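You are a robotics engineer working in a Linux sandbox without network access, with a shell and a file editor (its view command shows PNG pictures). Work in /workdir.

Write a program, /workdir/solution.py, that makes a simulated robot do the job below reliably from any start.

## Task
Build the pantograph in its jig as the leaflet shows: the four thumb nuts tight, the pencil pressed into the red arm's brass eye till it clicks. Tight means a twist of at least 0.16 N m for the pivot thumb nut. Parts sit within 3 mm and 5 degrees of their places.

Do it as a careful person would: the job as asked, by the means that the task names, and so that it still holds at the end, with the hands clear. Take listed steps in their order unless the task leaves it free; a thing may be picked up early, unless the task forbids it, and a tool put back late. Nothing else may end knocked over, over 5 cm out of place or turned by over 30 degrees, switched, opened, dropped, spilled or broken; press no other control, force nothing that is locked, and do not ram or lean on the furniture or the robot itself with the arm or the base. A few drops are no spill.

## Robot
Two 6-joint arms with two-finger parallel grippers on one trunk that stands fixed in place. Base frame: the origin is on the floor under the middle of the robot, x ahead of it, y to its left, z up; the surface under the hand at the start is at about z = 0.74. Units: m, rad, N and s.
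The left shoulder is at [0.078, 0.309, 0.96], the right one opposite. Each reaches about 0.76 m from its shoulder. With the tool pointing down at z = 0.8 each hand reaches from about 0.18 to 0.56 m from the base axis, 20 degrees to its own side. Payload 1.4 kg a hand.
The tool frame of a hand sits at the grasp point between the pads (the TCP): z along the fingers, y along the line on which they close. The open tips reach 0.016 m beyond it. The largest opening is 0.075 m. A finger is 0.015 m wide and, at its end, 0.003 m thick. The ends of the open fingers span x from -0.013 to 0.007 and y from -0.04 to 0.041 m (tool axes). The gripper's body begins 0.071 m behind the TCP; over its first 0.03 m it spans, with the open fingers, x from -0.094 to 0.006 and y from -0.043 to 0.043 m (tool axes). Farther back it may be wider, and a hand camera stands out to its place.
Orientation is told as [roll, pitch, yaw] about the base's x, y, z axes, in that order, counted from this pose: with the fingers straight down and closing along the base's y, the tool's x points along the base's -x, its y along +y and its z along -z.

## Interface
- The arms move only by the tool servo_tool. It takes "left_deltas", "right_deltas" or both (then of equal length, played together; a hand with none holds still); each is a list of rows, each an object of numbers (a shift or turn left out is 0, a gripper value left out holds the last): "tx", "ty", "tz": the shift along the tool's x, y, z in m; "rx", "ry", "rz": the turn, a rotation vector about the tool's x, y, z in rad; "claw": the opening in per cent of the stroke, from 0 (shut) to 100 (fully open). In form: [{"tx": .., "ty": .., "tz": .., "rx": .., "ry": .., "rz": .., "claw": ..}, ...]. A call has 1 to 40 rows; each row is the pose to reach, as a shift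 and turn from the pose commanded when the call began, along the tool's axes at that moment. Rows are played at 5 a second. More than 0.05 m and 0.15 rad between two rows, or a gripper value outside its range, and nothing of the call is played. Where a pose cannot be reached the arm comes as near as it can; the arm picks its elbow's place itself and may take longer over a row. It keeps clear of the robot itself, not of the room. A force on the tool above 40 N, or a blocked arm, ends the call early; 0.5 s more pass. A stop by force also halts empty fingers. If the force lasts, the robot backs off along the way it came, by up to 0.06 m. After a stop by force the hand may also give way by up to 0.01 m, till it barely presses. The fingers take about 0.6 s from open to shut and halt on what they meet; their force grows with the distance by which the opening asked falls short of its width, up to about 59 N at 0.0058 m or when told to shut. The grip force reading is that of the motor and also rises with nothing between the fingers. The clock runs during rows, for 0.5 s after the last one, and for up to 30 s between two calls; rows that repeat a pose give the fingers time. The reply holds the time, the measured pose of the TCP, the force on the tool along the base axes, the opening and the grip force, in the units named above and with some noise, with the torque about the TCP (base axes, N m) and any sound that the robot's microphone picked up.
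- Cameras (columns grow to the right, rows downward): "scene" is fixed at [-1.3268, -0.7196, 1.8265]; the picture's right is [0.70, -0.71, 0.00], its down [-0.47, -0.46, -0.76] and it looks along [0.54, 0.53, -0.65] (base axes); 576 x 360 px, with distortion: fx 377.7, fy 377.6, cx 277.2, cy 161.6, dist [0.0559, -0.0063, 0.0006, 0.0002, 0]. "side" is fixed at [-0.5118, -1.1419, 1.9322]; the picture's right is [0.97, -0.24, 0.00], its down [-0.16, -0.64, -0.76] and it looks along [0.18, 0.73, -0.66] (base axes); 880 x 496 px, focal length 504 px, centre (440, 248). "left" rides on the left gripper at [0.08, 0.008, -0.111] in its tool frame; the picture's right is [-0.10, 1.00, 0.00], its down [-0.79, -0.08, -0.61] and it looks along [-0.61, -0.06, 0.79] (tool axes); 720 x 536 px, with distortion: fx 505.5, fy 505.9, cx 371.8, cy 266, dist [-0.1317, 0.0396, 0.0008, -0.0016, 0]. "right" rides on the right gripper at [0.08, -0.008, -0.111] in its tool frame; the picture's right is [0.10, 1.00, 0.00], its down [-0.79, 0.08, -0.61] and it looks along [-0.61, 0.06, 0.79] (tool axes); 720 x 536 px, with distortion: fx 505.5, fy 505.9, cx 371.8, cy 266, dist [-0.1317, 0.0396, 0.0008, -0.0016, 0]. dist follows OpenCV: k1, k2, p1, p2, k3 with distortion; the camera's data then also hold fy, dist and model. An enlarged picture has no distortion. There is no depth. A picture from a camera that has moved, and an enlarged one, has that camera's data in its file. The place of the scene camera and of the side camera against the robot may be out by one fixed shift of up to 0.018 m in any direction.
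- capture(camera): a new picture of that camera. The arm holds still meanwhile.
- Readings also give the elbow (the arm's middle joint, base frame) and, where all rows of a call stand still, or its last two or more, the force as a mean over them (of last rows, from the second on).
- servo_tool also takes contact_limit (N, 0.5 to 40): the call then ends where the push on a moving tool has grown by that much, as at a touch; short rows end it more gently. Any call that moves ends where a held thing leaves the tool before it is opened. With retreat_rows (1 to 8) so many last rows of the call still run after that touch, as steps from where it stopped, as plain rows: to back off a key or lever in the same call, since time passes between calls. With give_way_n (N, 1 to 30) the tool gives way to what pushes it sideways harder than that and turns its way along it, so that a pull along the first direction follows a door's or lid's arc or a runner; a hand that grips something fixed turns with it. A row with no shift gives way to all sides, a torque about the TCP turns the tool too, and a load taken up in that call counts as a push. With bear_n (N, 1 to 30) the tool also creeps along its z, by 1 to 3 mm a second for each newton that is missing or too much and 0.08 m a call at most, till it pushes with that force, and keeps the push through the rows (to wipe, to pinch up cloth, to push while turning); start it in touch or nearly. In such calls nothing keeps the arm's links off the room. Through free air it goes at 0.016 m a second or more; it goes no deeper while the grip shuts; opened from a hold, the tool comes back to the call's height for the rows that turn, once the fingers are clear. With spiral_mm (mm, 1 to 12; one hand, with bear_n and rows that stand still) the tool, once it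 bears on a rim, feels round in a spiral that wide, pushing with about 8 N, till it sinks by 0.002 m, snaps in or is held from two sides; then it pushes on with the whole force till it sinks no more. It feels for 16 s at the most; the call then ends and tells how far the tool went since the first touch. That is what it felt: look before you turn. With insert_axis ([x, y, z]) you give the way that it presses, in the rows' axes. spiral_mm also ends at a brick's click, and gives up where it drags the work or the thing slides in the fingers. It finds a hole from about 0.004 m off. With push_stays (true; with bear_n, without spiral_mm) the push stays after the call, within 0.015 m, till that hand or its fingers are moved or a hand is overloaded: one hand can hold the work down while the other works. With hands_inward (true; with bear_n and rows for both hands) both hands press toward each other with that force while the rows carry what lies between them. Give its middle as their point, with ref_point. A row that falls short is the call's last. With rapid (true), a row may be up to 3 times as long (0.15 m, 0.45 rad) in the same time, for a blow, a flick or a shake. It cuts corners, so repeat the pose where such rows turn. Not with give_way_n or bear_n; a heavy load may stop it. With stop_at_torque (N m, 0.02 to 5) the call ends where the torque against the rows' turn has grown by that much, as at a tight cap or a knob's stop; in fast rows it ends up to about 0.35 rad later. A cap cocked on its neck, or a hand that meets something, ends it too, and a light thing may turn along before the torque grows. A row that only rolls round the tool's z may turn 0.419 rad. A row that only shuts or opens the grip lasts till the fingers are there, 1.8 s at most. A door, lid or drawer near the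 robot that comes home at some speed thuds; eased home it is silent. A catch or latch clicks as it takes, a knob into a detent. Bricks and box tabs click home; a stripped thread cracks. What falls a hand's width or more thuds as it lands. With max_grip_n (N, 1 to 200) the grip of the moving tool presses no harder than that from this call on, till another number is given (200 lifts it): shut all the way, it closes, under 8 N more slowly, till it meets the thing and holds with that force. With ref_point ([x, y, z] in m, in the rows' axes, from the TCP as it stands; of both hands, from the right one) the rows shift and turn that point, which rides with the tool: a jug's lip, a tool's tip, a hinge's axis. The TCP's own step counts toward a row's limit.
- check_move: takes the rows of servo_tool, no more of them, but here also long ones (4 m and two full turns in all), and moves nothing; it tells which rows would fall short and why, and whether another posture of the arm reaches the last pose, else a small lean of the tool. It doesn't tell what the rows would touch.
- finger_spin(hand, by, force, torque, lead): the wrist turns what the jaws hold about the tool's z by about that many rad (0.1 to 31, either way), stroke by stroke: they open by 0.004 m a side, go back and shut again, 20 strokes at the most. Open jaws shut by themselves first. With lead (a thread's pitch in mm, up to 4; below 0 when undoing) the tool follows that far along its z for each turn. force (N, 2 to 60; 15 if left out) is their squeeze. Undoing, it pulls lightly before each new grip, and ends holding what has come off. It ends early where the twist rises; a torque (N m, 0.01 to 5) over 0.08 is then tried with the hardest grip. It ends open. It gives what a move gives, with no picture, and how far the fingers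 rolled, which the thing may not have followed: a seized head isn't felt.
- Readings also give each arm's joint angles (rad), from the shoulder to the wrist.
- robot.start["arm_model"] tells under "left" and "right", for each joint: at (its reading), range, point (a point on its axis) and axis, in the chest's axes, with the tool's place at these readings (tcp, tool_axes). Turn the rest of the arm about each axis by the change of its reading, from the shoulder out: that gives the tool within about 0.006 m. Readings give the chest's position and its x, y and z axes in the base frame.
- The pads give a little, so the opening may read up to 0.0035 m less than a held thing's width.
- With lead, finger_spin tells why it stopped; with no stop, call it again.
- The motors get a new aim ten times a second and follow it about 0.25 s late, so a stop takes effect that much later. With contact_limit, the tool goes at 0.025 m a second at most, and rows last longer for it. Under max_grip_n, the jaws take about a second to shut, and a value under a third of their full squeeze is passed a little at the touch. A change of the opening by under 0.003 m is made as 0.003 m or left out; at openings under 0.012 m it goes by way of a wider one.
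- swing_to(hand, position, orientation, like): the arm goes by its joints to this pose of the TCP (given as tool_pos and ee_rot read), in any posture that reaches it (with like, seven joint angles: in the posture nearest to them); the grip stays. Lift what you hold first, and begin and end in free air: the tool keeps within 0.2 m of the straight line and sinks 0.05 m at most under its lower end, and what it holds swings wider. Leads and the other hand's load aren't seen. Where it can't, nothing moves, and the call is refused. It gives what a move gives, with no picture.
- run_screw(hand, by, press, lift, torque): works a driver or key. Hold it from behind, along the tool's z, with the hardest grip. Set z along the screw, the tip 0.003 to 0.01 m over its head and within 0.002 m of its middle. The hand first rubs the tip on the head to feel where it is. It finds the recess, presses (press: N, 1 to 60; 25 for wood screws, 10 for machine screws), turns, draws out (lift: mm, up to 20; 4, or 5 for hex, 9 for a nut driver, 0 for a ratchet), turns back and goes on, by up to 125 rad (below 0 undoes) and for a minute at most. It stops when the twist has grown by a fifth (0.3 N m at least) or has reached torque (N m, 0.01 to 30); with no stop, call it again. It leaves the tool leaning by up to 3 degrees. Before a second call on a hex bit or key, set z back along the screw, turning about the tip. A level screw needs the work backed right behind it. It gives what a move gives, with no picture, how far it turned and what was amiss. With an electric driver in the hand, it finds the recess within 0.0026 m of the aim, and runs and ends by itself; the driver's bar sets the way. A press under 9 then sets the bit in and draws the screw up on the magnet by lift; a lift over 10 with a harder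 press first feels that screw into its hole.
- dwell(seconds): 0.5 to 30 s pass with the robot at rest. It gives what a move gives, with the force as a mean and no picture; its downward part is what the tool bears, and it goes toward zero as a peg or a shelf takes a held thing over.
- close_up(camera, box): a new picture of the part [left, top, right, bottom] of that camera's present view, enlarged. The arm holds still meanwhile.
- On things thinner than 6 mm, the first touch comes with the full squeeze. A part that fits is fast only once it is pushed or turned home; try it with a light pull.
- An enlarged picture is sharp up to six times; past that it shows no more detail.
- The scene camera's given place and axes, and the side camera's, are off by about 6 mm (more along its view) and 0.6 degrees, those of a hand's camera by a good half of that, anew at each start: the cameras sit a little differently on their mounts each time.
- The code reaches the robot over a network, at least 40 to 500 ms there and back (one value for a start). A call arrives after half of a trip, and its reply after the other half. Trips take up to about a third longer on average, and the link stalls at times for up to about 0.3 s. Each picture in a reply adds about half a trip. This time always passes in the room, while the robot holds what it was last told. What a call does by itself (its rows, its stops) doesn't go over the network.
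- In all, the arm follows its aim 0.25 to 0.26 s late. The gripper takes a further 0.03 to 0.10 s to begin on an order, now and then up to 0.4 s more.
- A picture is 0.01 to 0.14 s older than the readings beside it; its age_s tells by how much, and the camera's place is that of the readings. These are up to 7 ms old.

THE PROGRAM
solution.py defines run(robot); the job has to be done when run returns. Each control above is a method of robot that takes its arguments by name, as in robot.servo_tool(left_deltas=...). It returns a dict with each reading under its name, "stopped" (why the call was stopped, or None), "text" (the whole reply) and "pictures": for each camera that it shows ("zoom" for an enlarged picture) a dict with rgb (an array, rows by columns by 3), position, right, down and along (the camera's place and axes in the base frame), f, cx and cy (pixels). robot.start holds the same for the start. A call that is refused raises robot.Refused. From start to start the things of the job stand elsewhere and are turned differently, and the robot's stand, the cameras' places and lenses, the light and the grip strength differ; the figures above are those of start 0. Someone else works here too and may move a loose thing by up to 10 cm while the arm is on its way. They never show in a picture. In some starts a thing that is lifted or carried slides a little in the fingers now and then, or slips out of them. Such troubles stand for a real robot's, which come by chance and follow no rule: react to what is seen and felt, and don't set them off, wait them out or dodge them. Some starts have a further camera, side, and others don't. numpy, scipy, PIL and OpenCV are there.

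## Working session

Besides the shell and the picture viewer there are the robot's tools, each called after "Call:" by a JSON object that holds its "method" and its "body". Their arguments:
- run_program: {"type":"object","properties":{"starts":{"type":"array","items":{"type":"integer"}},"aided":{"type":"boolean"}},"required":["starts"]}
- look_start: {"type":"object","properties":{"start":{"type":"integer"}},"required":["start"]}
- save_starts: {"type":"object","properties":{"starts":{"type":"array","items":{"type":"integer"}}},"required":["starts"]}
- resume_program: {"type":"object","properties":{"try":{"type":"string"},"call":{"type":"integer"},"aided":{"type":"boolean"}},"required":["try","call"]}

Start 0 reads:
clock: 0.0
left_tool_pos: [0.2858, 0.4301, 0.9672]
left_ee_rot: [0.003, 0.004, 0.017]
left_contact_force: [0.0, 1.2, 0.3]
left_ft_torque: [-0.01, 0.02, 0.0]
left_opening: 0.075
left_finger_force: 0.0
left_joint angles: [-0.449, 0.108, 0.0, 1.763, 1.272, 1.576, -0.433]
left_elbow: [0.104, 0.3209, 1.2219]
right_tool_pos: [0.2944, -0.1554, 0.9677]
right_ee_rot: [0.014, 0.005, 0.005]
right_contact_force: [-0.4, -0.5, -0.3]
right_ft_torque: [0.04, -0.01, 0.0]
right_opening: 0.075
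right_finger_force: 0.1
right_joint angles: [0.471, 0.159, 0.0, 1.705, 1.278, 1.557, 0.466]
right_elbow: [0.115, -0.272, 1.2211]
chest position: [0.0, -0.0, 0.9602]
chest axes: [[1.0, -0.0002, 0.0], [0.0002, 1.0, 0.0], [0.0, 0.0, 1.0]]
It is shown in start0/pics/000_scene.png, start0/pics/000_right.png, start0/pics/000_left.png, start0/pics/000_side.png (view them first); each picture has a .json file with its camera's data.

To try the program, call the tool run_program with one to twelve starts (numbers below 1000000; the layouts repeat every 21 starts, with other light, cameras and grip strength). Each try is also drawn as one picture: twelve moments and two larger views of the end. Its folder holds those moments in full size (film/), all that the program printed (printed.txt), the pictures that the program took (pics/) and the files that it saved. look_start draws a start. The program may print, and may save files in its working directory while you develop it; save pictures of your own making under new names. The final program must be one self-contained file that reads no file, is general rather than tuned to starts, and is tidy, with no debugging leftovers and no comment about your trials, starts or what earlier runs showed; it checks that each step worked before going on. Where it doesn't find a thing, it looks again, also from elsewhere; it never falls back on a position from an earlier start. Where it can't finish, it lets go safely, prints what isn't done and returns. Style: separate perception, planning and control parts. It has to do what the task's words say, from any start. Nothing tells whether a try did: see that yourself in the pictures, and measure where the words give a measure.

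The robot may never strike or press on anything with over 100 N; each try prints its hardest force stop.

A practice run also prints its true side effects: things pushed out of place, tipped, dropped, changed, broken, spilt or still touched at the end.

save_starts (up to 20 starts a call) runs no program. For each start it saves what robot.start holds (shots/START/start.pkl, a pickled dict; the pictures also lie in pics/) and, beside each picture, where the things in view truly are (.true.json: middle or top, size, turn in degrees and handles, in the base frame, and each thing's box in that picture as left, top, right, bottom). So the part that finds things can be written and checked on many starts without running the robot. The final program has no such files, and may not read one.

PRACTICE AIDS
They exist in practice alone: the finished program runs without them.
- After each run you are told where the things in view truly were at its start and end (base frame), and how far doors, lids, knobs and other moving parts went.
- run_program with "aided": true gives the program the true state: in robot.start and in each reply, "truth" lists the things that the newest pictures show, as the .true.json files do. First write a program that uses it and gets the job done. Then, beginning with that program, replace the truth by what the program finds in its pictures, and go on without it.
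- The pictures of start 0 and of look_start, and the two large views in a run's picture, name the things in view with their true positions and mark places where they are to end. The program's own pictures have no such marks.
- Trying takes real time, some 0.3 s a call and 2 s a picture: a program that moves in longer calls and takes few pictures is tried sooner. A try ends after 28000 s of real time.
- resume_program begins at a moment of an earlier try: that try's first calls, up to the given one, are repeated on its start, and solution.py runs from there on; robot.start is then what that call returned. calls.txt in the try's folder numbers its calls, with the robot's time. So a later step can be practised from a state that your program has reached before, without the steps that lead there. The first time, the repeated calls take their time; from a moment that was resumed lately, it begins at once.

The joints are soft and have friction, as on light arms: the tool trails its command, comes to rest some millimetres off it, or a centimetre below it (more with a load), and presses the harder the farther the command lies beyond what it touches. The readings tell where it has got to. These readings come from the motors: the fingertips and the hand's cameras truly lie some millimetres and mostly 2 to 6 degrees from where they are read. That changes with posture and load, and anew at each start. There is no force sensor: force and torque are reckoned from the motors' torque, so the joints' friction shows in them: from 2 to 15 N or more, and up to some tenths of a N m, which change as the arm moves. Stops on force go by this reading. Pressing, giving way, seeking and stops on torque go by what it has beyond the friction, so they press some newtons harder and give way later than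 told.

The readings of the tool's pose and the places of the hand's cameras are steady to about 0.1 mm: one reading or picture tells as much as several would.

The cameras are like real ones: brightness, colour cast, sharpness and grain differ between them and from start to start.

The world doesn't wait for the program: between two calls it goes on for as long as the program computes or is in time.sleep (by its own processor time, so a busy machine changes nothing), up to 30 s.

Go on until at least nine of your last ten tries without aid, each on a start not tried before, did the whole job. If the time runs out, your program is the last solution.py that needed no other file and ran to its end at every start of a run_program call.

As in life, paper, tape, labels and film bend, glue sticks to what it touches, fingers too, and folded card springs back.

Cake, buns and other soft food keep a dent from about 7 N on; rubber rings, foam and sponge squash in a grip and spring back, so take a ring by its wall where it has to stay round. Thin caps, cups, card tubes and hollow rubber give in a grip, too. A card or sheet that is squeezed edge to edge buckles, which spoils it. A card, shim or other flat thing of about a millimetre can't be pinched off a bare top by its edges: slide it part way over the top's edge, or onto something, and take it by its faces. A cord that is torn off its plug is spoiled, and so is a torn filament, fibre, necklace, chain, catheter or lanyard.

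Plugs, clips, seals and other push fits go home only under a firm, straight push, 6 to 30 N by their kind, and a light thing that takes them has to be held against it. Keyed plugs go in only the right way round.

```bash
cd /workdir; ls -laR . | head -100; cat start0/pics/*.json
```

```text
.:
total 16
drwxr-xr-x  4 agent agent 4096 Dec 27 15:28 .
drwxr-xr-x 22 root  root  4096 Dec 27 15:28 ..
drwxr-xr-x  2 agent agent 4096 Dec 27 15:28 pics
drwxr-xr-x  3 agent agent 4096 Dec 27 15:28 start0

./pics:
total 8
drwxr-xr-x 2 agent agent 4096 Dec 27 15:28 .
drwxr-xr-x 4 agent agent 4096 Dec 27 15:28 ..

./start0:
total 12
drwxr-xr-x 3 agent agent 4096 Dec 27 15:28 .
drwxr-xr-x 4 agent agent 4096 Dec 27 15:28 ..
drwxr-xr-x 2 agent agent 4096 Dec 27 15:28 pics

./start0/pics:
total 2056
drwxr-xr-x 2 agent agent   4096 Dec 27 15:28 .
drwxr-xr-x 3 agent agent   4096 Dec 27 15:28 ..
-rw-r--r-- 1 agent agent    276 Jan  1  1970 000_left.json
-rw-r--r-- 1 agent agent 459175 Jan  1  1970 000_left.png
-rw-r--r-- 1 agent agent    277 Jan  1  1970 000_right.json
-rw-r--r-- 1 agent agent 557272 Jan  1  1970 000_right.png
-rw-r--r-- 1 agent agent    278 Jan  1  1970 000_scene.json
-rw-r--r-- 1 agent agent 332185 Jan  1  1970 000_scene.png
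-rw-r--r-- 1 agent agent    199 Jan  1  1970 000_side.json
-rw-r--r-- 1 agent agent 719386 Jan  1  1970 000_side.png
{"position": [0.2059, 0.436, 1.0785], "right": [0.0804, 0.9967, 0.0041], "down": [0.791, -0.0662, 0.6083], "along": [0.6066, -0.0457, -0.7936], "f": 505.5, "cx": 371.8, "cy": 266.0, "fy": 505.9, "dist": [-0.1317, 0.0396, 0.0008, -0.0016, 0], "model": "radial", "age_s": 0.027}{"position": [0.2137, -0.1649, 1.0786], "right": [-0.1031, 0.9946, 0.0143], "down": [0.7902, 0.0731, 0.6084], "along": [0.6041, 0.074, -0.7935], "f": 505.5, "cx": 371.8, "cy": 266.0, "fy": 505.9, "dist": [-0.1317, 0.0396, 0.0008, -0.0016, 0], "model": "radial", "age_s": 0.027}{"position": [-1.3268, -0.7196, 1.8265], "right": [0.7005, -0.7137, 0.0], "down": [-0.4664, -0.4577, -0.7569], "along": [0.5402, 0.5302, -0.6535], "f": 377.7, "cx": 277.2, "cy": 161.6, "fy": 377.6, "dist": [0.0559, -0.0063, 0.0006, 0.0002, 0], "model": "radial", "age_s": 0.028}{"position": [-0.5118, -1.1419, 1.9322], "right": [0.9696, -0.2449, 0.0], "down": [-0.1604, -0.6353, -0.7554], "along": [0.185, 0.7324, -0.6552], "f": 503.8, "cx": 440.0, "cy": 248.0, "age_s": 0.017}
```

View /workdir/start0/pics/000_scene.png

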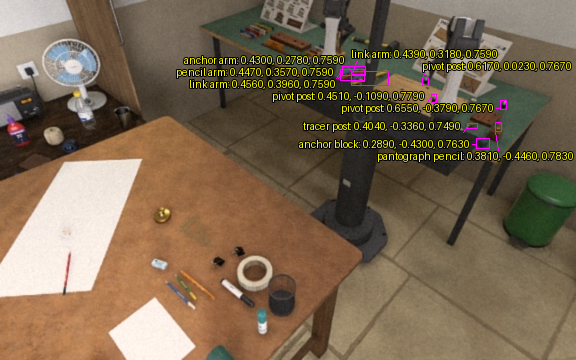

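View /workdir/start0/pics/000_right.png

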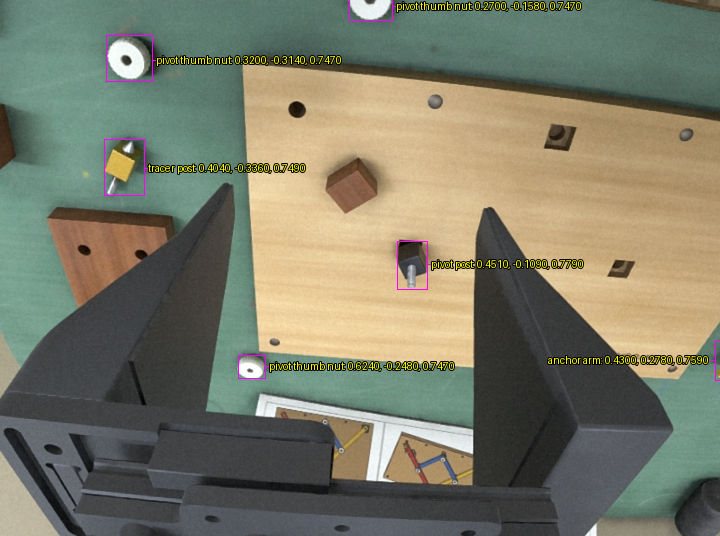

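View /workdir/start0/pics/000_left.png

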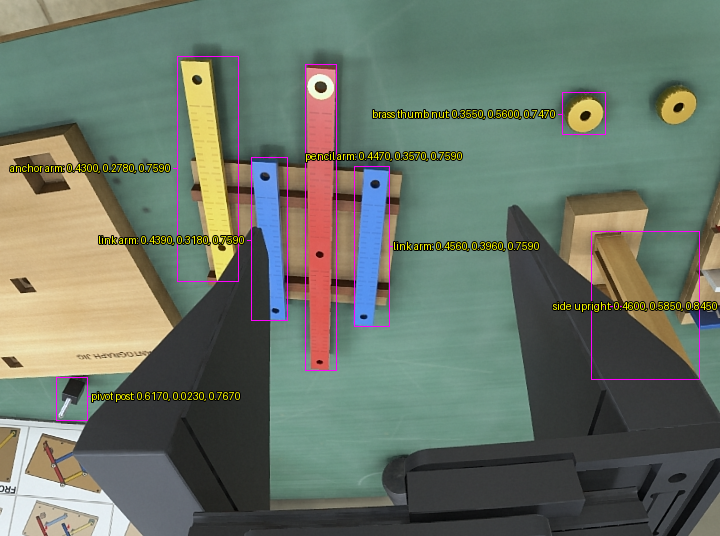

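View /workdir/start0/pics/000_side.png

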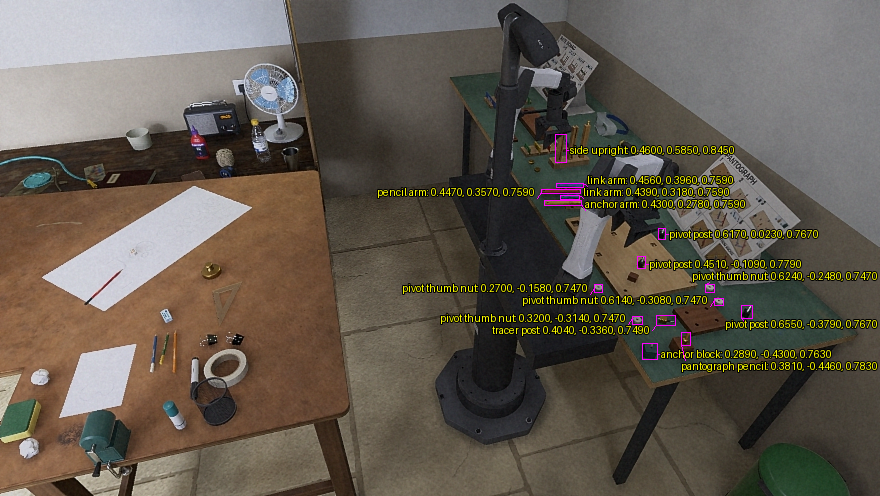

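Call:
{"method": "save_starts", "body": {"starts": [0,1,2,3,4,5,6,7,8,9,10,11,12,13,14,15,16,17,18,19]}}

```text
shots/0: start.pkl, pics/000_scene.true.json, pics/000_right.true.json, pics/000_left.true.json, pics/000_side.true.json
shots/1: start.pkl, pics/000_scene.true.json, pics/000_right.true.json, pics/000_left.true.json, pics/000_side.true.json
shots/2: start.pkl, pics/000_scene.true.json, pics/000_right.true.json, pics/000_left.true.json, pics/000_side.true.json
shots/3: start.pkl, pics/000_scene.true.json, pics/000_right.true.json, pics/000_left.true.json, pics/000_side.true.json
shots/4: start.pkl, pics/000_scene.true.json, pics/000_right.true.json, pics/000_left.true.json, pics/000_side.true.json
shots/5: start.pkl, pics/000_scene.true.json, pics/000_right.true.json, pics/000_left.true.json, pics/000_side.true.json
shots/6: start.pkl, pics/000_scene.true.json, pics/000_right.true.json, pics/000_left.true.json, pics/000_side.true.json
shots/7: start.pkl, pics/000_scene.true.json, pics/000_right.true.json, pics/000_left.true.json, pics/000_side.true.json
shots/8: start.pkl, pics/000_scene.true.json, pics/000_right.true.json, pics/000_left.true.json, pics/000_side.true.json
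shots/9: start.pkl, pics/000_scene.true.json, pics/000_right.true.json, pics/000_left.true.json, pics/000_side.true.json
shots/10: start.pkl, pics/000_scene.true.json, pics/000_right.true.json, pics/000_left.true.json, pics/000_side.true.json
shots/11: start.pkl, pics/000_scene.true.json, pics/000_right.true.json, pics/000_left.true.json, pics/000_side.true.json
shots/12: start.pkl, pics/000_scene.true.json, pics/000_right.true.json, pics/000_left.true.json, pics/000_side.true.json
shots/13: start.pkl, pics/000_scene.true.json, pics/000_right.true.json, pics/000_left.true.json, pics/000_side.true.json
shots/14: start.pkl, pics/000_scene.true.json, pics/000_right.true.json, pics/000_left.true.json, pics/000_side.true.json
shots/15: start.pkl, pics/000_scene.true.json, pics/000_right.true.json, pics/000_left.true.json, pics/000_side.true.json
shots/16: start.pkl, pics/000_scene.true.json, pics/000_right.true.json, pics/000_left.true.json, pics/000_side.true.json
shots/17: start.pkl, pics/000_scene.true.json, pics/000_right.true.json, pics/000_left.true.json, pics/000_side.true.json
shots/18: start.pkl, pics/000_scene.true.json, pics/000_right.true.json, pics/000_left.true.json, pics/000_side.true.json
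shots/19: start.pkl, pics/000_scene.true.json, pics/000_right.true.json, pics/000_left.true.json, pics/000_side.true.json
```

```bash
cd /workdir; nproc; free -g; python3 -V; python3 -c "import cv2,scipy,numpy;print(cv2.__version__,scipy.__version__,numpy.__version__)"; pip list 2>/dev/null
```

```text
2
               total        used        free      shared  buff/cache   available
Mem:               3           0           3           0           0           3
Swap:              0           0           0
Python 3.13.15
4.12.0 1.16.1 2.3.5
```

Call:
{"method": "save_starts", "body": {"starts": [20,21,22,23,24]}}

```text
shots/20: start.pkl, pics/000_scene.true.json, pics/000_right.true.json, pics/000_left.true.json, pics/000_side.true.json
shots/21: start.pkl, pics/000_scene.true.json, pics/000_right.true.json, pics/000_left.true.json, pics/000_side.true.json
shots/22: start.pkl, pics/000_scene.true.json, pics/000_right.true.json, pics/000_left.true.json, pics/000_side.true.json
shots/23: start.pkl, pics/000_scene.true.json, pics/000_right.true.json, pics/000_left.true.json, pics/000_side.true.json
shots/24: start.pkl, pics/000_scene.true.json, pics/000_right.true.json, pics/000_left.true.json, pics/000_side.true.json
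```

```bash
cd /workdir; ls -R shots/0; python3 -c "
import pickle,json
d=pickle.load(open('shots/0/start.pkl','rb'))
for k,v in d.items():
    if k=='pictures':
        for c,p in v.items(): print(c,{a:(b if a!='rgb' else b.shape) for a,b in p.items()})
    else: print(k,':',v)
"; for c in scene right left side; do echo $c; cat shots/0/pics/000_$c.true.json; echo; done
```

```text
shots/0:
pics
start.pkl

shots/0/pics:
000_left.json
000_left.png
000_left.true.json
000_right.json
000_right.png
000_right.true.json
000_scene.json
000_scene.png
000_scene.true.json
000_side.json
000_side.png
000_side.true.json
stopped : None
text : clock: 0.0
left_tool_pos: [0.2858, 0.4301, 0.9672]
left_ee_rot: [0.003, 0.004, 0.017]
left_contact_force: [0.0, 1.2, 0.3]
left_ft_torque: [-0.01, 0.02, 0.0]
left_opening: 0.075
left_finger_force: 0.0
left_joint angles: [-0.449, 0.108, 0.0, 1.763, 1.272, 1.576, -0.433]
left_elbow: [0.104, 0.3209, 1.2219]
right_tool_pos: [0.2944, -0.1554, 0.9677]
right_ee_rot: [0.014, 0.005, 0.005]
right_contact_force: [-0.4, -0.5, -0.3]
right_ft_torque: [0.04, -0.01, 0.0]
right_opening: 0.075
right_finger_force: 0.1
right_joint angles: [0.471, 0.159, 0.0, 1.705, 1.278, 1.557, 0.466]
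right_elbow: [0.115, -0.272, 1.2211]
chest position: [0.0, -0.0, 0.9602]
chest axes: [[1.0, -0.0002, 0.0], [0.0002, 1.0, 0.0], [0.0, 0.0, 1.0]]
clock : 0.0
left_tool_pos : [0.2858, 0.4301, 0.9672]
left_ee_rot : [0.003, 0.004, 0.017]
left_contact_force : [0.0, 1.2, 0.3]
left_ft_torque : [-0.01, 0.02, 0.0]
left_opening : 0.075
left_finger_force : 0.0
left_joint angles : [-0.449, 0.108, 0.0, 1.763, 1.272, 1.576, -0.433]
left_elbow : [0.104, 0.3209, 1.2219]
right_tool_pos : [0.2944, -0.1554, 0.9677]
right_ee_rot : [0.014, 0.005, 0.005]
right_contact_force : [-0.4, -0.5, -0.3]
right_ft_torque : [0.04, -0.01, 0.0]
right_opening : 0.075
right_finger_force : 0.1
right_joint angles : [0.471, 0.159, 0.0, 1.705, 1.278, 1.557, 0.466]
right_elbow : [0.115, -0.272, 1.2211]
chest position : [0.0, -0.0, 0.9602]
chest axes : [[1.0, -0.0002, 0.0], [0.0002, 1.0, 0.0], [0.0, 0.0, 1.0]]
scene {'position': array([-1.3268, -0.7196,  1.8265]), 'right': array([ 0.7005, -0.7137,  0.    ]), 'down': array([-0.4664, -0.4577, -0.7569]), 'along': array([ 0.5402,  0.5302, -0.6535]), 'f': 377.7, 'cx': 277.2, 'cy': 161.6, 'fy': 377.6, 'dist': array([ 0.0559, -0.0063,  0.0006,  0.0002,  0.    ]), 'model': 'radial', 'age_s': 0.028, 'rgb': (360, 576, 3)}
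right {'position': array([ 0.2137, -0.1649,  1.0786]), 'right': array([-0.1031,  0.9946,  0.0143]), 'down': array([0.7902, 0.0731, 0.6084]), 'along': array([ 0.6041,  0.074 , -0.7935]), 'f': 505.5, 'cx': 371.8, 'cy': 266.0, 'fy': 505.9, 'dist': array([-0.1317,  0.0396,  0.0008, -0.0016,  0.    ]), 'model': 'radial', 'age_s': 0.027, 'rgb': (536, 720, 3)}
left {'position': array([0.2059, 0.436 , 1.0785]), 'right': array([0.0804, 0.9967, 0.0041]), 'down': array([ 0.791 , -0.0662,  0.6083]), 'along': array([ 0.6066, -0.0457, -0.7936]), 'f': 505.5, 'cx': 371.8, 'cy': 266.0, 'fy': 505.9, 'dist': array([-0.1317,  0.0396,  0.0008, -0.0016,  0.    ]), 'model': 'radial', 'age_s': 0.027, 'rgb': (536, 720, 3)}
side {'position': array([-0.5118, -1.1419,  1.9322]), 'right': array([ 0.9696, -0.2449,  0.    ]), 'down': array([-0.1604, -0.6353, -0.7554]), 'along': array([ 0.185 ,  0.7324, -0.6552]), 'f': 503.8, 'cx': 440.0, 'cy': 248.0, 'age_s': 0.017, 'rgb': (496, 880, 3)}
arm_model : {'left': {'at': [-0.44907, 0.10804, 0.0, 1.76278, 1.27252, 1.57586, -0.43197], 'range': [[-2.58309, 3.01942], [-1.53589, 2.05949], [0.0, 0.0], [0.03491, 3.05433], [-1.53589, 1.53589], [0.03491, 3.10669], [-2.05949, 2.05949]], 'point': [[0.06, 0.3, -0.0409], [0.078, 0.3087, 0.0], [0.078, 0.3087, 0.0], [0.1037, 0.321, 0.2625], [0.3305, 0.4303, 0.2474], [0.366, 0.4474, 0.1733], [0.3302, 0.4304, 0.1381]], 'axis': [[0.0, 0.0, -1.0], [-0.4341, 0.9009, 0.0], [0.0, 0.0, 0.0], [-0.4341, 0.9009, 0.0], [-0.4341, 0.9009, 0.0], [0.9009, 0.4341, -0.0017], [0.0037, -0.0039, 1.0]], 'slides': [False, False, False, False, False, False, False], 'tcp': [0.2858, 0.4302, 0.0073], 'tool_axes': [[-0.9999, -0.017, 0.0037], [-0.017, 0.9998, 0.0039], [-0.0037, 0.0039, -1.0]]}, 'right': {'at': [0.47159, 0.15795, 0.0, 1.70484, 1.27758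, 1.55631, 0.46618], 'range': [[-2.58309, 3.01942], [-1.53589, 2.05949], [0.0, 0.0], [0.03491, 3.05433], [-1.53589, 1.53589], [0.03491, 3.10669], [-2.05949, 2.05949]], 'point': [[0.06, -0.3, -0.0409], [0.0778, -0.2909, 0.0], [0.0778, -0.2909, 0.0], [0.1148, -0.272, 0.2607], [0.3392, -0.1576, 0.2476], [0.3745, -0.1396, 0.1737], [0.3391, -0.1571, 0.1383]], 'axis': [[0.0, 0.0, 1.0], [-0.4543, 0.8908, 0.0], [0.0, 0.0, 0.0], [-0.4543, 0.8908, 0.0], [-0.4543, 0.8908, 0.0], [-0.8908, -0.4543, -0.0013], [-0.0054, 0.0134, -0.9999]], 'slides': [False, False, False, False, False, False, False], 'tcp': [0.2944, -0.1556, 0.0076], 'tool_axes': [[-1.0, -0.0055, 0.0053], [-0.0054, 0.9999, 0.0135], [-0.0054, 0.0134, -0.9999]]}}
scene
{"time_s": 0.0, "things": [{"name": "pivot post", "centre": [0.655, -0.379, 0.767], "size": [0.018, 0.018, 0.054], "yaw": -139.0, "tilt": 0, "foot_top_z": [0.74, 0.793], "box": [500, 100, 506, 109]}, {"name": "tracer post", "centre": [0.404, -0.336, 0.749], "size": [0.018, 0.018, 0.054], "yaw": -14.0, "tilt": 90, "foot_top_z": [0.74, 0.758], "box": [467, 123, 477, 128]}, {"name": "pivot post", "centre": [0.451, -0.109, 0.779], "size": [0.018, 0.018, 0.054], "yaw": 30.0, "tilt": 6, "foot_top_z": [0.751, 0.807], "box": [431, 94, 436, 102]}, {"name": "pivot post", "centre": [0.617, 0.023, 0.767], "size": [0.018, 0.018, 0.054], "yaw": -125.0, "tilt": 0, "foot_top_z": [0.74, 0.793], "box": [422, 77, 428, 85]}, {"name": "anchor block", "centre": [0.289, -0.43, 0.763], "size": [0.032, 0.032, 0.046], "yaw": -24.0, "tilt": 0, "foot_top_z": [0.74, 0.786], "box": [476, 138, 489, 148]}, {"name": "anchor arm", "centre": [0.43, 0.278, 0.759], "size": [0.304, 0.018, 0.006], "yaw": 168.0, "tilt": 0, "foot_top_z": [0.756, 0.762], "box": [351, 71, 388, 85]}, {"name": "link arm",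 "centre": [0.439, 0.318, 0.759], "size": [0.164, 0.018, 0.006], "yaw": 168.0, "tilt": 0, "foot_top_z": [0.756, 0.762], "box": [351, 74, 364, 81]}, {"name": "pencil arm", "centre": [0.447, 0.357, 0.759], "size": [0.304, 0.018, 0.006], "yaw": 168.0, "tilt": 0, "foot_top_z": [0.756, 0.762], "box": [340, 69, 364, 80]}, {"name": "link arm", "centre": [0.456, 0.396, 0.759], "size": [0.164, 0.018, 0.006], "yaw": 168.0, "tilt": 0, "foot_top_z": [0.756, 0.762], "box": [342, 66, 365, 75]}, {"name": "pivot thumb nut", "centre": [0.624, -0.248, 0.747], "size": [0.026, 0.026, 0.014], "yaw": 178.0, "tilt": 0, "foot_top_z": [0.74, 0.754]}, {"name": "pivot thumb nut", "centre": [0.614, -0.308, 0.747], "size": [0.026, 0.026, 0.014], "yaw": 130.0, "tilt": 0, "foot_top_z": [0.74, 0.754]}, {"name": "pivot thumb nut", "centre": [0.32, -0.314, 0.747], "size": [0.026, 0.026, 0.014], "yaw": -70.0, "tilt": 0, "foot_top_z": [0.74, 0.754]}, {"name": "pivot thumb nut", "centre": [0.27, -0.158, 0.747], "size": [0.026, 0.026, 0.014], "yaw": 70.0, "tilt": 0, "foot_top_z": [0.74, 0.754]}, {"name": "pantograph pencil", "centre": [0.381, -0.446, 0.783], "size": [0.016, 0.016, 0.081], "yaw": -97.0, "tilt": 0, "foot_top_z": [0.743, 0.824], "box": [495, 122, 501, 131]}, {"name": "brass thumb nut", "centre": [0.355, 0.56, 0.747], "size": [0.026, 0.026, 0.014], "yaw": -90.0, "tilt": 0, "foot_top_z": [0.74, 0.754]}, {"name": "side upright", "centre": [0.46, 0.585, 0.845], "size": [0.02, 0.02, 0.199], "yaw": -90.0, "tilt": 0, "foot_top_z": [0.746, 0.945]}]}
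right
{"time_s": 0.0, "things": [{"name": "pivot post", "centre": [0.655, -0.379, 0.767], "size": [0.018, 0.018, 0.054], "yaw": -139.0, "tilt": 0, "foot_top_z": [0.74, 0.793]}, {"name": "tracer post", "centre": [0.404, -0.336, 0.749], "size": [0.018, 0.018, 0.054], "yaw": -14.0, "tilt": 90, "foot_top_z": [0.74, 0.758], "box": [104, 139, 144, 195]}, {"name": "pivot post", "centre": [0.451, -0.109, 0.779], "size": [0.018, 0.018, 0.054], "yaw": 30.0, "tilt": 6, "foot_top_z": [0.751, 0.807], "box": [397, 241, 427, 289]}, {"name": "pivot post", "centre": [0.617, 0.023, 0.767], "size": [0.018, 0.018, 0.054], "yaw": -125.0, "tilt": 0, "foot_top_z": [0.74, 0.793]}, {"name": "anchor block", "centre": [0.289, -0.43, 0.763], "size": [0.032, 0.032, 0.046], "yaw": -24.0, "tilt": 0, "foot_top_z": [0.74, 0.786]}, {"name": "anchor arm", "centre": [0.43, 0.278, 0.759], "size": [0.304, 0.018, 0.006], "yaw": 168.0, "tilt": 0, "foot_top_z": [0.756, 0.762], "box": [715, 340, 751, 380]}, {"name": "link arm", "centre": [0.439, 0.318, 0.759], "size": [0.164, 0.018, 0.006], "yaw": 168.0, "tilt": 0, "foot_top_z": [0.756, 0.762]}, {"name": "pencil arm", "centre": [0.447, 0.357, 0.759], "size": [0.304, 0.018, 0.006], "yaw": 168.0, "tilt": 0, "foot_top_z": [0.756, 0.762]}, {"name": "link arm", "centre": [0.456, 0.396, 0.759], "size": [0.164, 0.018, 0.006], "yaw": 168.0, "tilt": 0, "foot_top_z": [0.756, 0.762]}, {"name": "pivot thumb nut", "centre": [0.624, -0.248, 0.747], "size": [0.026, 0.026, 0.014], "yaw": 178.0, "tilt": 0, "foot_top_z": [0.74, 0.754], "box": [238, 355, 265, 378]}, {"name": "pivot thumb nut", "centre": [0.614, -0.308, 0.747], "size": [0.026, 0.026, 0.014], "yaw": 130.0, "tilt": 0, "foot_top_z": [0.74, 0.754]}, {"name": "pivot thumb nut", "centre": [0.32, -0.314, 0.747], "size": [0.026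, 0.026, 0.014], "yaw": -70.0, "tilt": 0, "foot_top_z": [0.74, 0.754], "box": [106, 35, 152, 81]}, {"name": "pivot thumb nut", "centre": [0.27, -0.158, 0.747], "size": [0.026, 0.026, 0.014], "yaw": 70.0, "tilt": 0, "foot_top_z": [0.74, 0.754], "box": [349, -27, 392, 20]}, {"name": "pantograph pencil", "centre": [0.381, -0.446, 0.783], "size": [0.016, 0.016, 0.081], "yaw": -97.0, "tilt": 0, "foot_top_z": [0.743, 0.824]}, {"name": "brass thumb nut", "centre": [0.355, 0.56, 0.747], "size": [0.026, 0.026, 0.014], "yaw": -90.0, "tilt": 0, "foot_top_z": [0.74, 0.754]}, {"name": "side upright", "centre": [0.46, 0.585, 0.845], "size": [0.02, 0.02, 0.199], "yaw": -90.0, "tilt": 0, "foot_top_z": [0.746, 0.945]}]}
left
{"time_s": 0.0, "things": [{"name": "pivot post", "centre": [0.655, -0.379, 0.767], "size": [0.018, 0.018, 0.054], "yaw": -139.0, "tilt": 0, "foot_top_z": [0.74, 0.793]}, {"name": "tracer post", "centre": [0.404, -0.336, 0.749], "size": [0.018, 0.018, 0.054], "yaw": -14.0, "tilt": 90, "foot_top_z": [0.74, 0.758]}, {"name": "pivot post", "centre": [0.451, -0.109, 0.779], "size": [0.018, 0.018, 0.054], "yaw": 30.0, "tilt": 6, "foot_top_z": [0.751, 0.807]}, {"name": "pivot post", "centre": [0.617, 0.023, 0.767], "size": [0.018, 0.018, 0.054], "yaw": -125.0, "tilt": 0, "foot_top_z": [0.74, 0.793], "box": [56, 377, 87, 420]}, {"name": "anchor block", "centre": [0.289, -0.43, 0.763], "size": [0.032, 0.032, 0.046], "yaw": -24.0, "tilt": 0, "foot_top_z": [0.74, 0.786]}, {"name": "anchor arm", "centre": [0.43, 0.278, 0.759], "size": [0.304, 0.018, 0.006], "yaw": 168.0, "tilt": 0, "foot_top_z": [0.756, 0.762], "box": [177, 56, 238, 281]}, {"name": "link arm", "centre": [0.439, 0.318, 0.759], "size": [0.164, 0.018, 0.006], "yaw": 168.0, "tilt": 0, "foot_top_z": [0.756, 0.762],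 "box": [251, 157, 287, 320]}, {"name": "pencil arm", "centre": [0.447, 0.357, 0.759], "size": [0.304, 0.018, 0.006], "yaw": 168.0, "tilt": 0, "foot_top_z": [0.756, 0.762], "box": [305, 64, 336, 370]}, {"name": "link arm", "centre": [0.456, 0.396, 0.759], "size": [0.164, 0.018, 0.006], "yaw": 168.0, "tilt": 0, "foot_top_z": [0.756, 0.762], "box": [354, 166, 389, 326]}, {"name": "pivot thumb nut", "centre": [0.624, -0.248, 0.747], "size": [0.026, 0.026, 0.014], "yaw": 178.0, "tilt": 0, "foot_top_z": [0.74, 0.754]}, {"name": "pivot thumb nut", "centre": [0.614, -0.308, 0.747], "size": [0.026, 0.026, 0.014], "yaw": 130.0, "tilt": 0, "foot_top_z": [0.74, 0.754]}, {"name": "pivot thumb nut", "centre": [0.32, -0.314, 0.747], "size": [0.026, 0.026, 0.014], "yaw": -70.0, "tilt": 0, "foot_top_z": [0.74, 0.754]}, {"name": "pivot thumb nut", "centre": [0.27, -0.158, 0.747], "size": [0.026, 0.026, 0.014], "yaw": 70.0, "tilt": 0, "foot_top_z": [0.74, 0.754]}, {"name": "pantograph pencil", "centre": [0.381, -0.446, 0.783], "size": [0.016, 0.016, 0.081], "yaw": -97.0, "tilt": 0, "foot_top_z": [0.743, 0.824]}, {"name": "brass thumb nut", "centre": [0.355, 0.56, 0.747], "size": [0.026, 0.026, 0.014], "yaw": -90.0, "tilt": 0, "foot_top_z": [0.74, 0.754], "box": [562, 92, 605, 134]}, {"name": "side upright", "centre": [0.46, 0.585, 0.845], "size": [0.02, 0.02, 0.199], "yaw": -90.0, "tilt": 0, "foot_top_z": [0.746, 0.945], "box": [591, 231, 699, 379]}]}
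side
{"time_s": 0.0, "things": [{"name": "pivot post", "centre": [0.655, -0.379, 0.767], "size": [0.018, 0.018, 0.054], "yaw": -139.0, "tilt": 0, "foot_top_z": [0.74, 0.793], "box": [741, 305, 752, 318]}, {"name": "tracer post", "centre": [0.404, -0.336, 0.749], "size": [0.018, 0.018, 0.054], "yaw": -14.0, "tilt": 90, "foot_top_z": [0.74, 0.758], "box": [656, 315, 675, 325]}, {"name": "pivot post", "centre": [0.451, -0.109, 0.779], "size": [0.018, 0.018, 0.054], "yaw": 30.0, "tilt": 6, "foot_top_z": [0.751, 0.807], "box": [637, 256, 645, 268]}, {"name": "pivot post", "centre": [0.617, 0.023, 0.767], "size": [0.018, 0.018, 0.054], "yaw": -125.0, "tilt": 0, "foot_top_z": [0.74, 0.793], "box": [658, 228, 665, 239]}, {"name": "anchor block", "centre": [0.289, -0.43, 0.763], "size": [0.032, 0.032, 0.046], "yaw": -24.0, "tilt": 0, "foot_top_z": [0.74, 0.786], "box": [642, 343, 657, 359]}, {"name": "anchor arm", "centre": [0.43, 0.278, 0.759], "size": [0.304, 0.018, 0.006], "yaw": 168.0, "tilt": 0, "foot_top_z": [0.756, 0.762], "box": [544, 200, 581, 205]}, {"name": "link arm", "centre": [0.439, 0.318, 0.759], "size": [0.164, 0.018, 0.006], "yaw": 168.0, "tilt": 0, "foot_top_z": [0.756, 0.762], "box": [560, 195, 579, 199]}, {"name": "pencil arm", "centre": [0.447, 0.357, 0.759], "size": [0.304, 0.018, 0.006], "yaw": 168.0, "tilt": 0, "foot_top_z": [0.756, 0.762], "box": [541, 189, 580, 193]}, {"name": "link arm", "centre": [0.456, 0.396, 0.759], "size": [0.164, 0.018, 0.006], "yaw": 168.0, "tilt": 0, "foot_top_z": [0.756, 0.762], "box": [556, 183, 583, 187]}, {"name": "pivot thumb nut", "centre": [0.624, -0.248, 0.747], "size": [0.026, 0.026, 0.014], "yaw": 178.0, "tilt": 0, "foot_top_z": [0.74, 0.754], "box": [705, 284, 714, 292]}, {"name": "pivot thumb nut", "centre": [0.614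, -0.308, 0.747], "size": [0.026, 0.026, 0.014], "yaw": 130.0, "tilt": 0, "foot_top_z": [0.74, 0.754], "box": [714, 298, 723, 305]}, {"name": "pivot thumb nut", "centre": [0.32, -0.314, 0.747], "size": [0.026, 0.026, 0.014], "yaw": -70.0, "tilt": 0, "foot_top_z": [0.74, 0.754], "box": [632, 316, 642, 324]}, {"name": "pivot thumb nut", "centre": [0.27, -0.158, 0.747], "size": [0.026, 0.026, 0.014], "yaw": 70.0, "tilt": 0, "foot_top_z": [0.74, 0.754], "box": [594, 284, 602, 292]}, {"name": "pantograph pencil", "centre": [0.381, -0.446, 0.783], "size": [0.016, 0.016, 0.081], "yaw": -97.0, "tilt": 0, "foot_top_z": [0.743, 0.824], "box": [681, 332, 690, 345]}, {"name": "brass thumb nut", "centre": [0.355, 0.56, 0.747], "size": [0.026, 0.026, 0.014], "yaw": -90.0, "tilt": 0, "foot_top_z": [0.74, 0.754]}, {"name": "side upright", "centre": [0.46, 0.585, 0.845], "size": [0.02, 0.02, 0.199], "yaw": -90.0, "tilt": 0, "foot_top_z": [0.746, 0.945], "box": [555, 134, 566, 162]}]}
```

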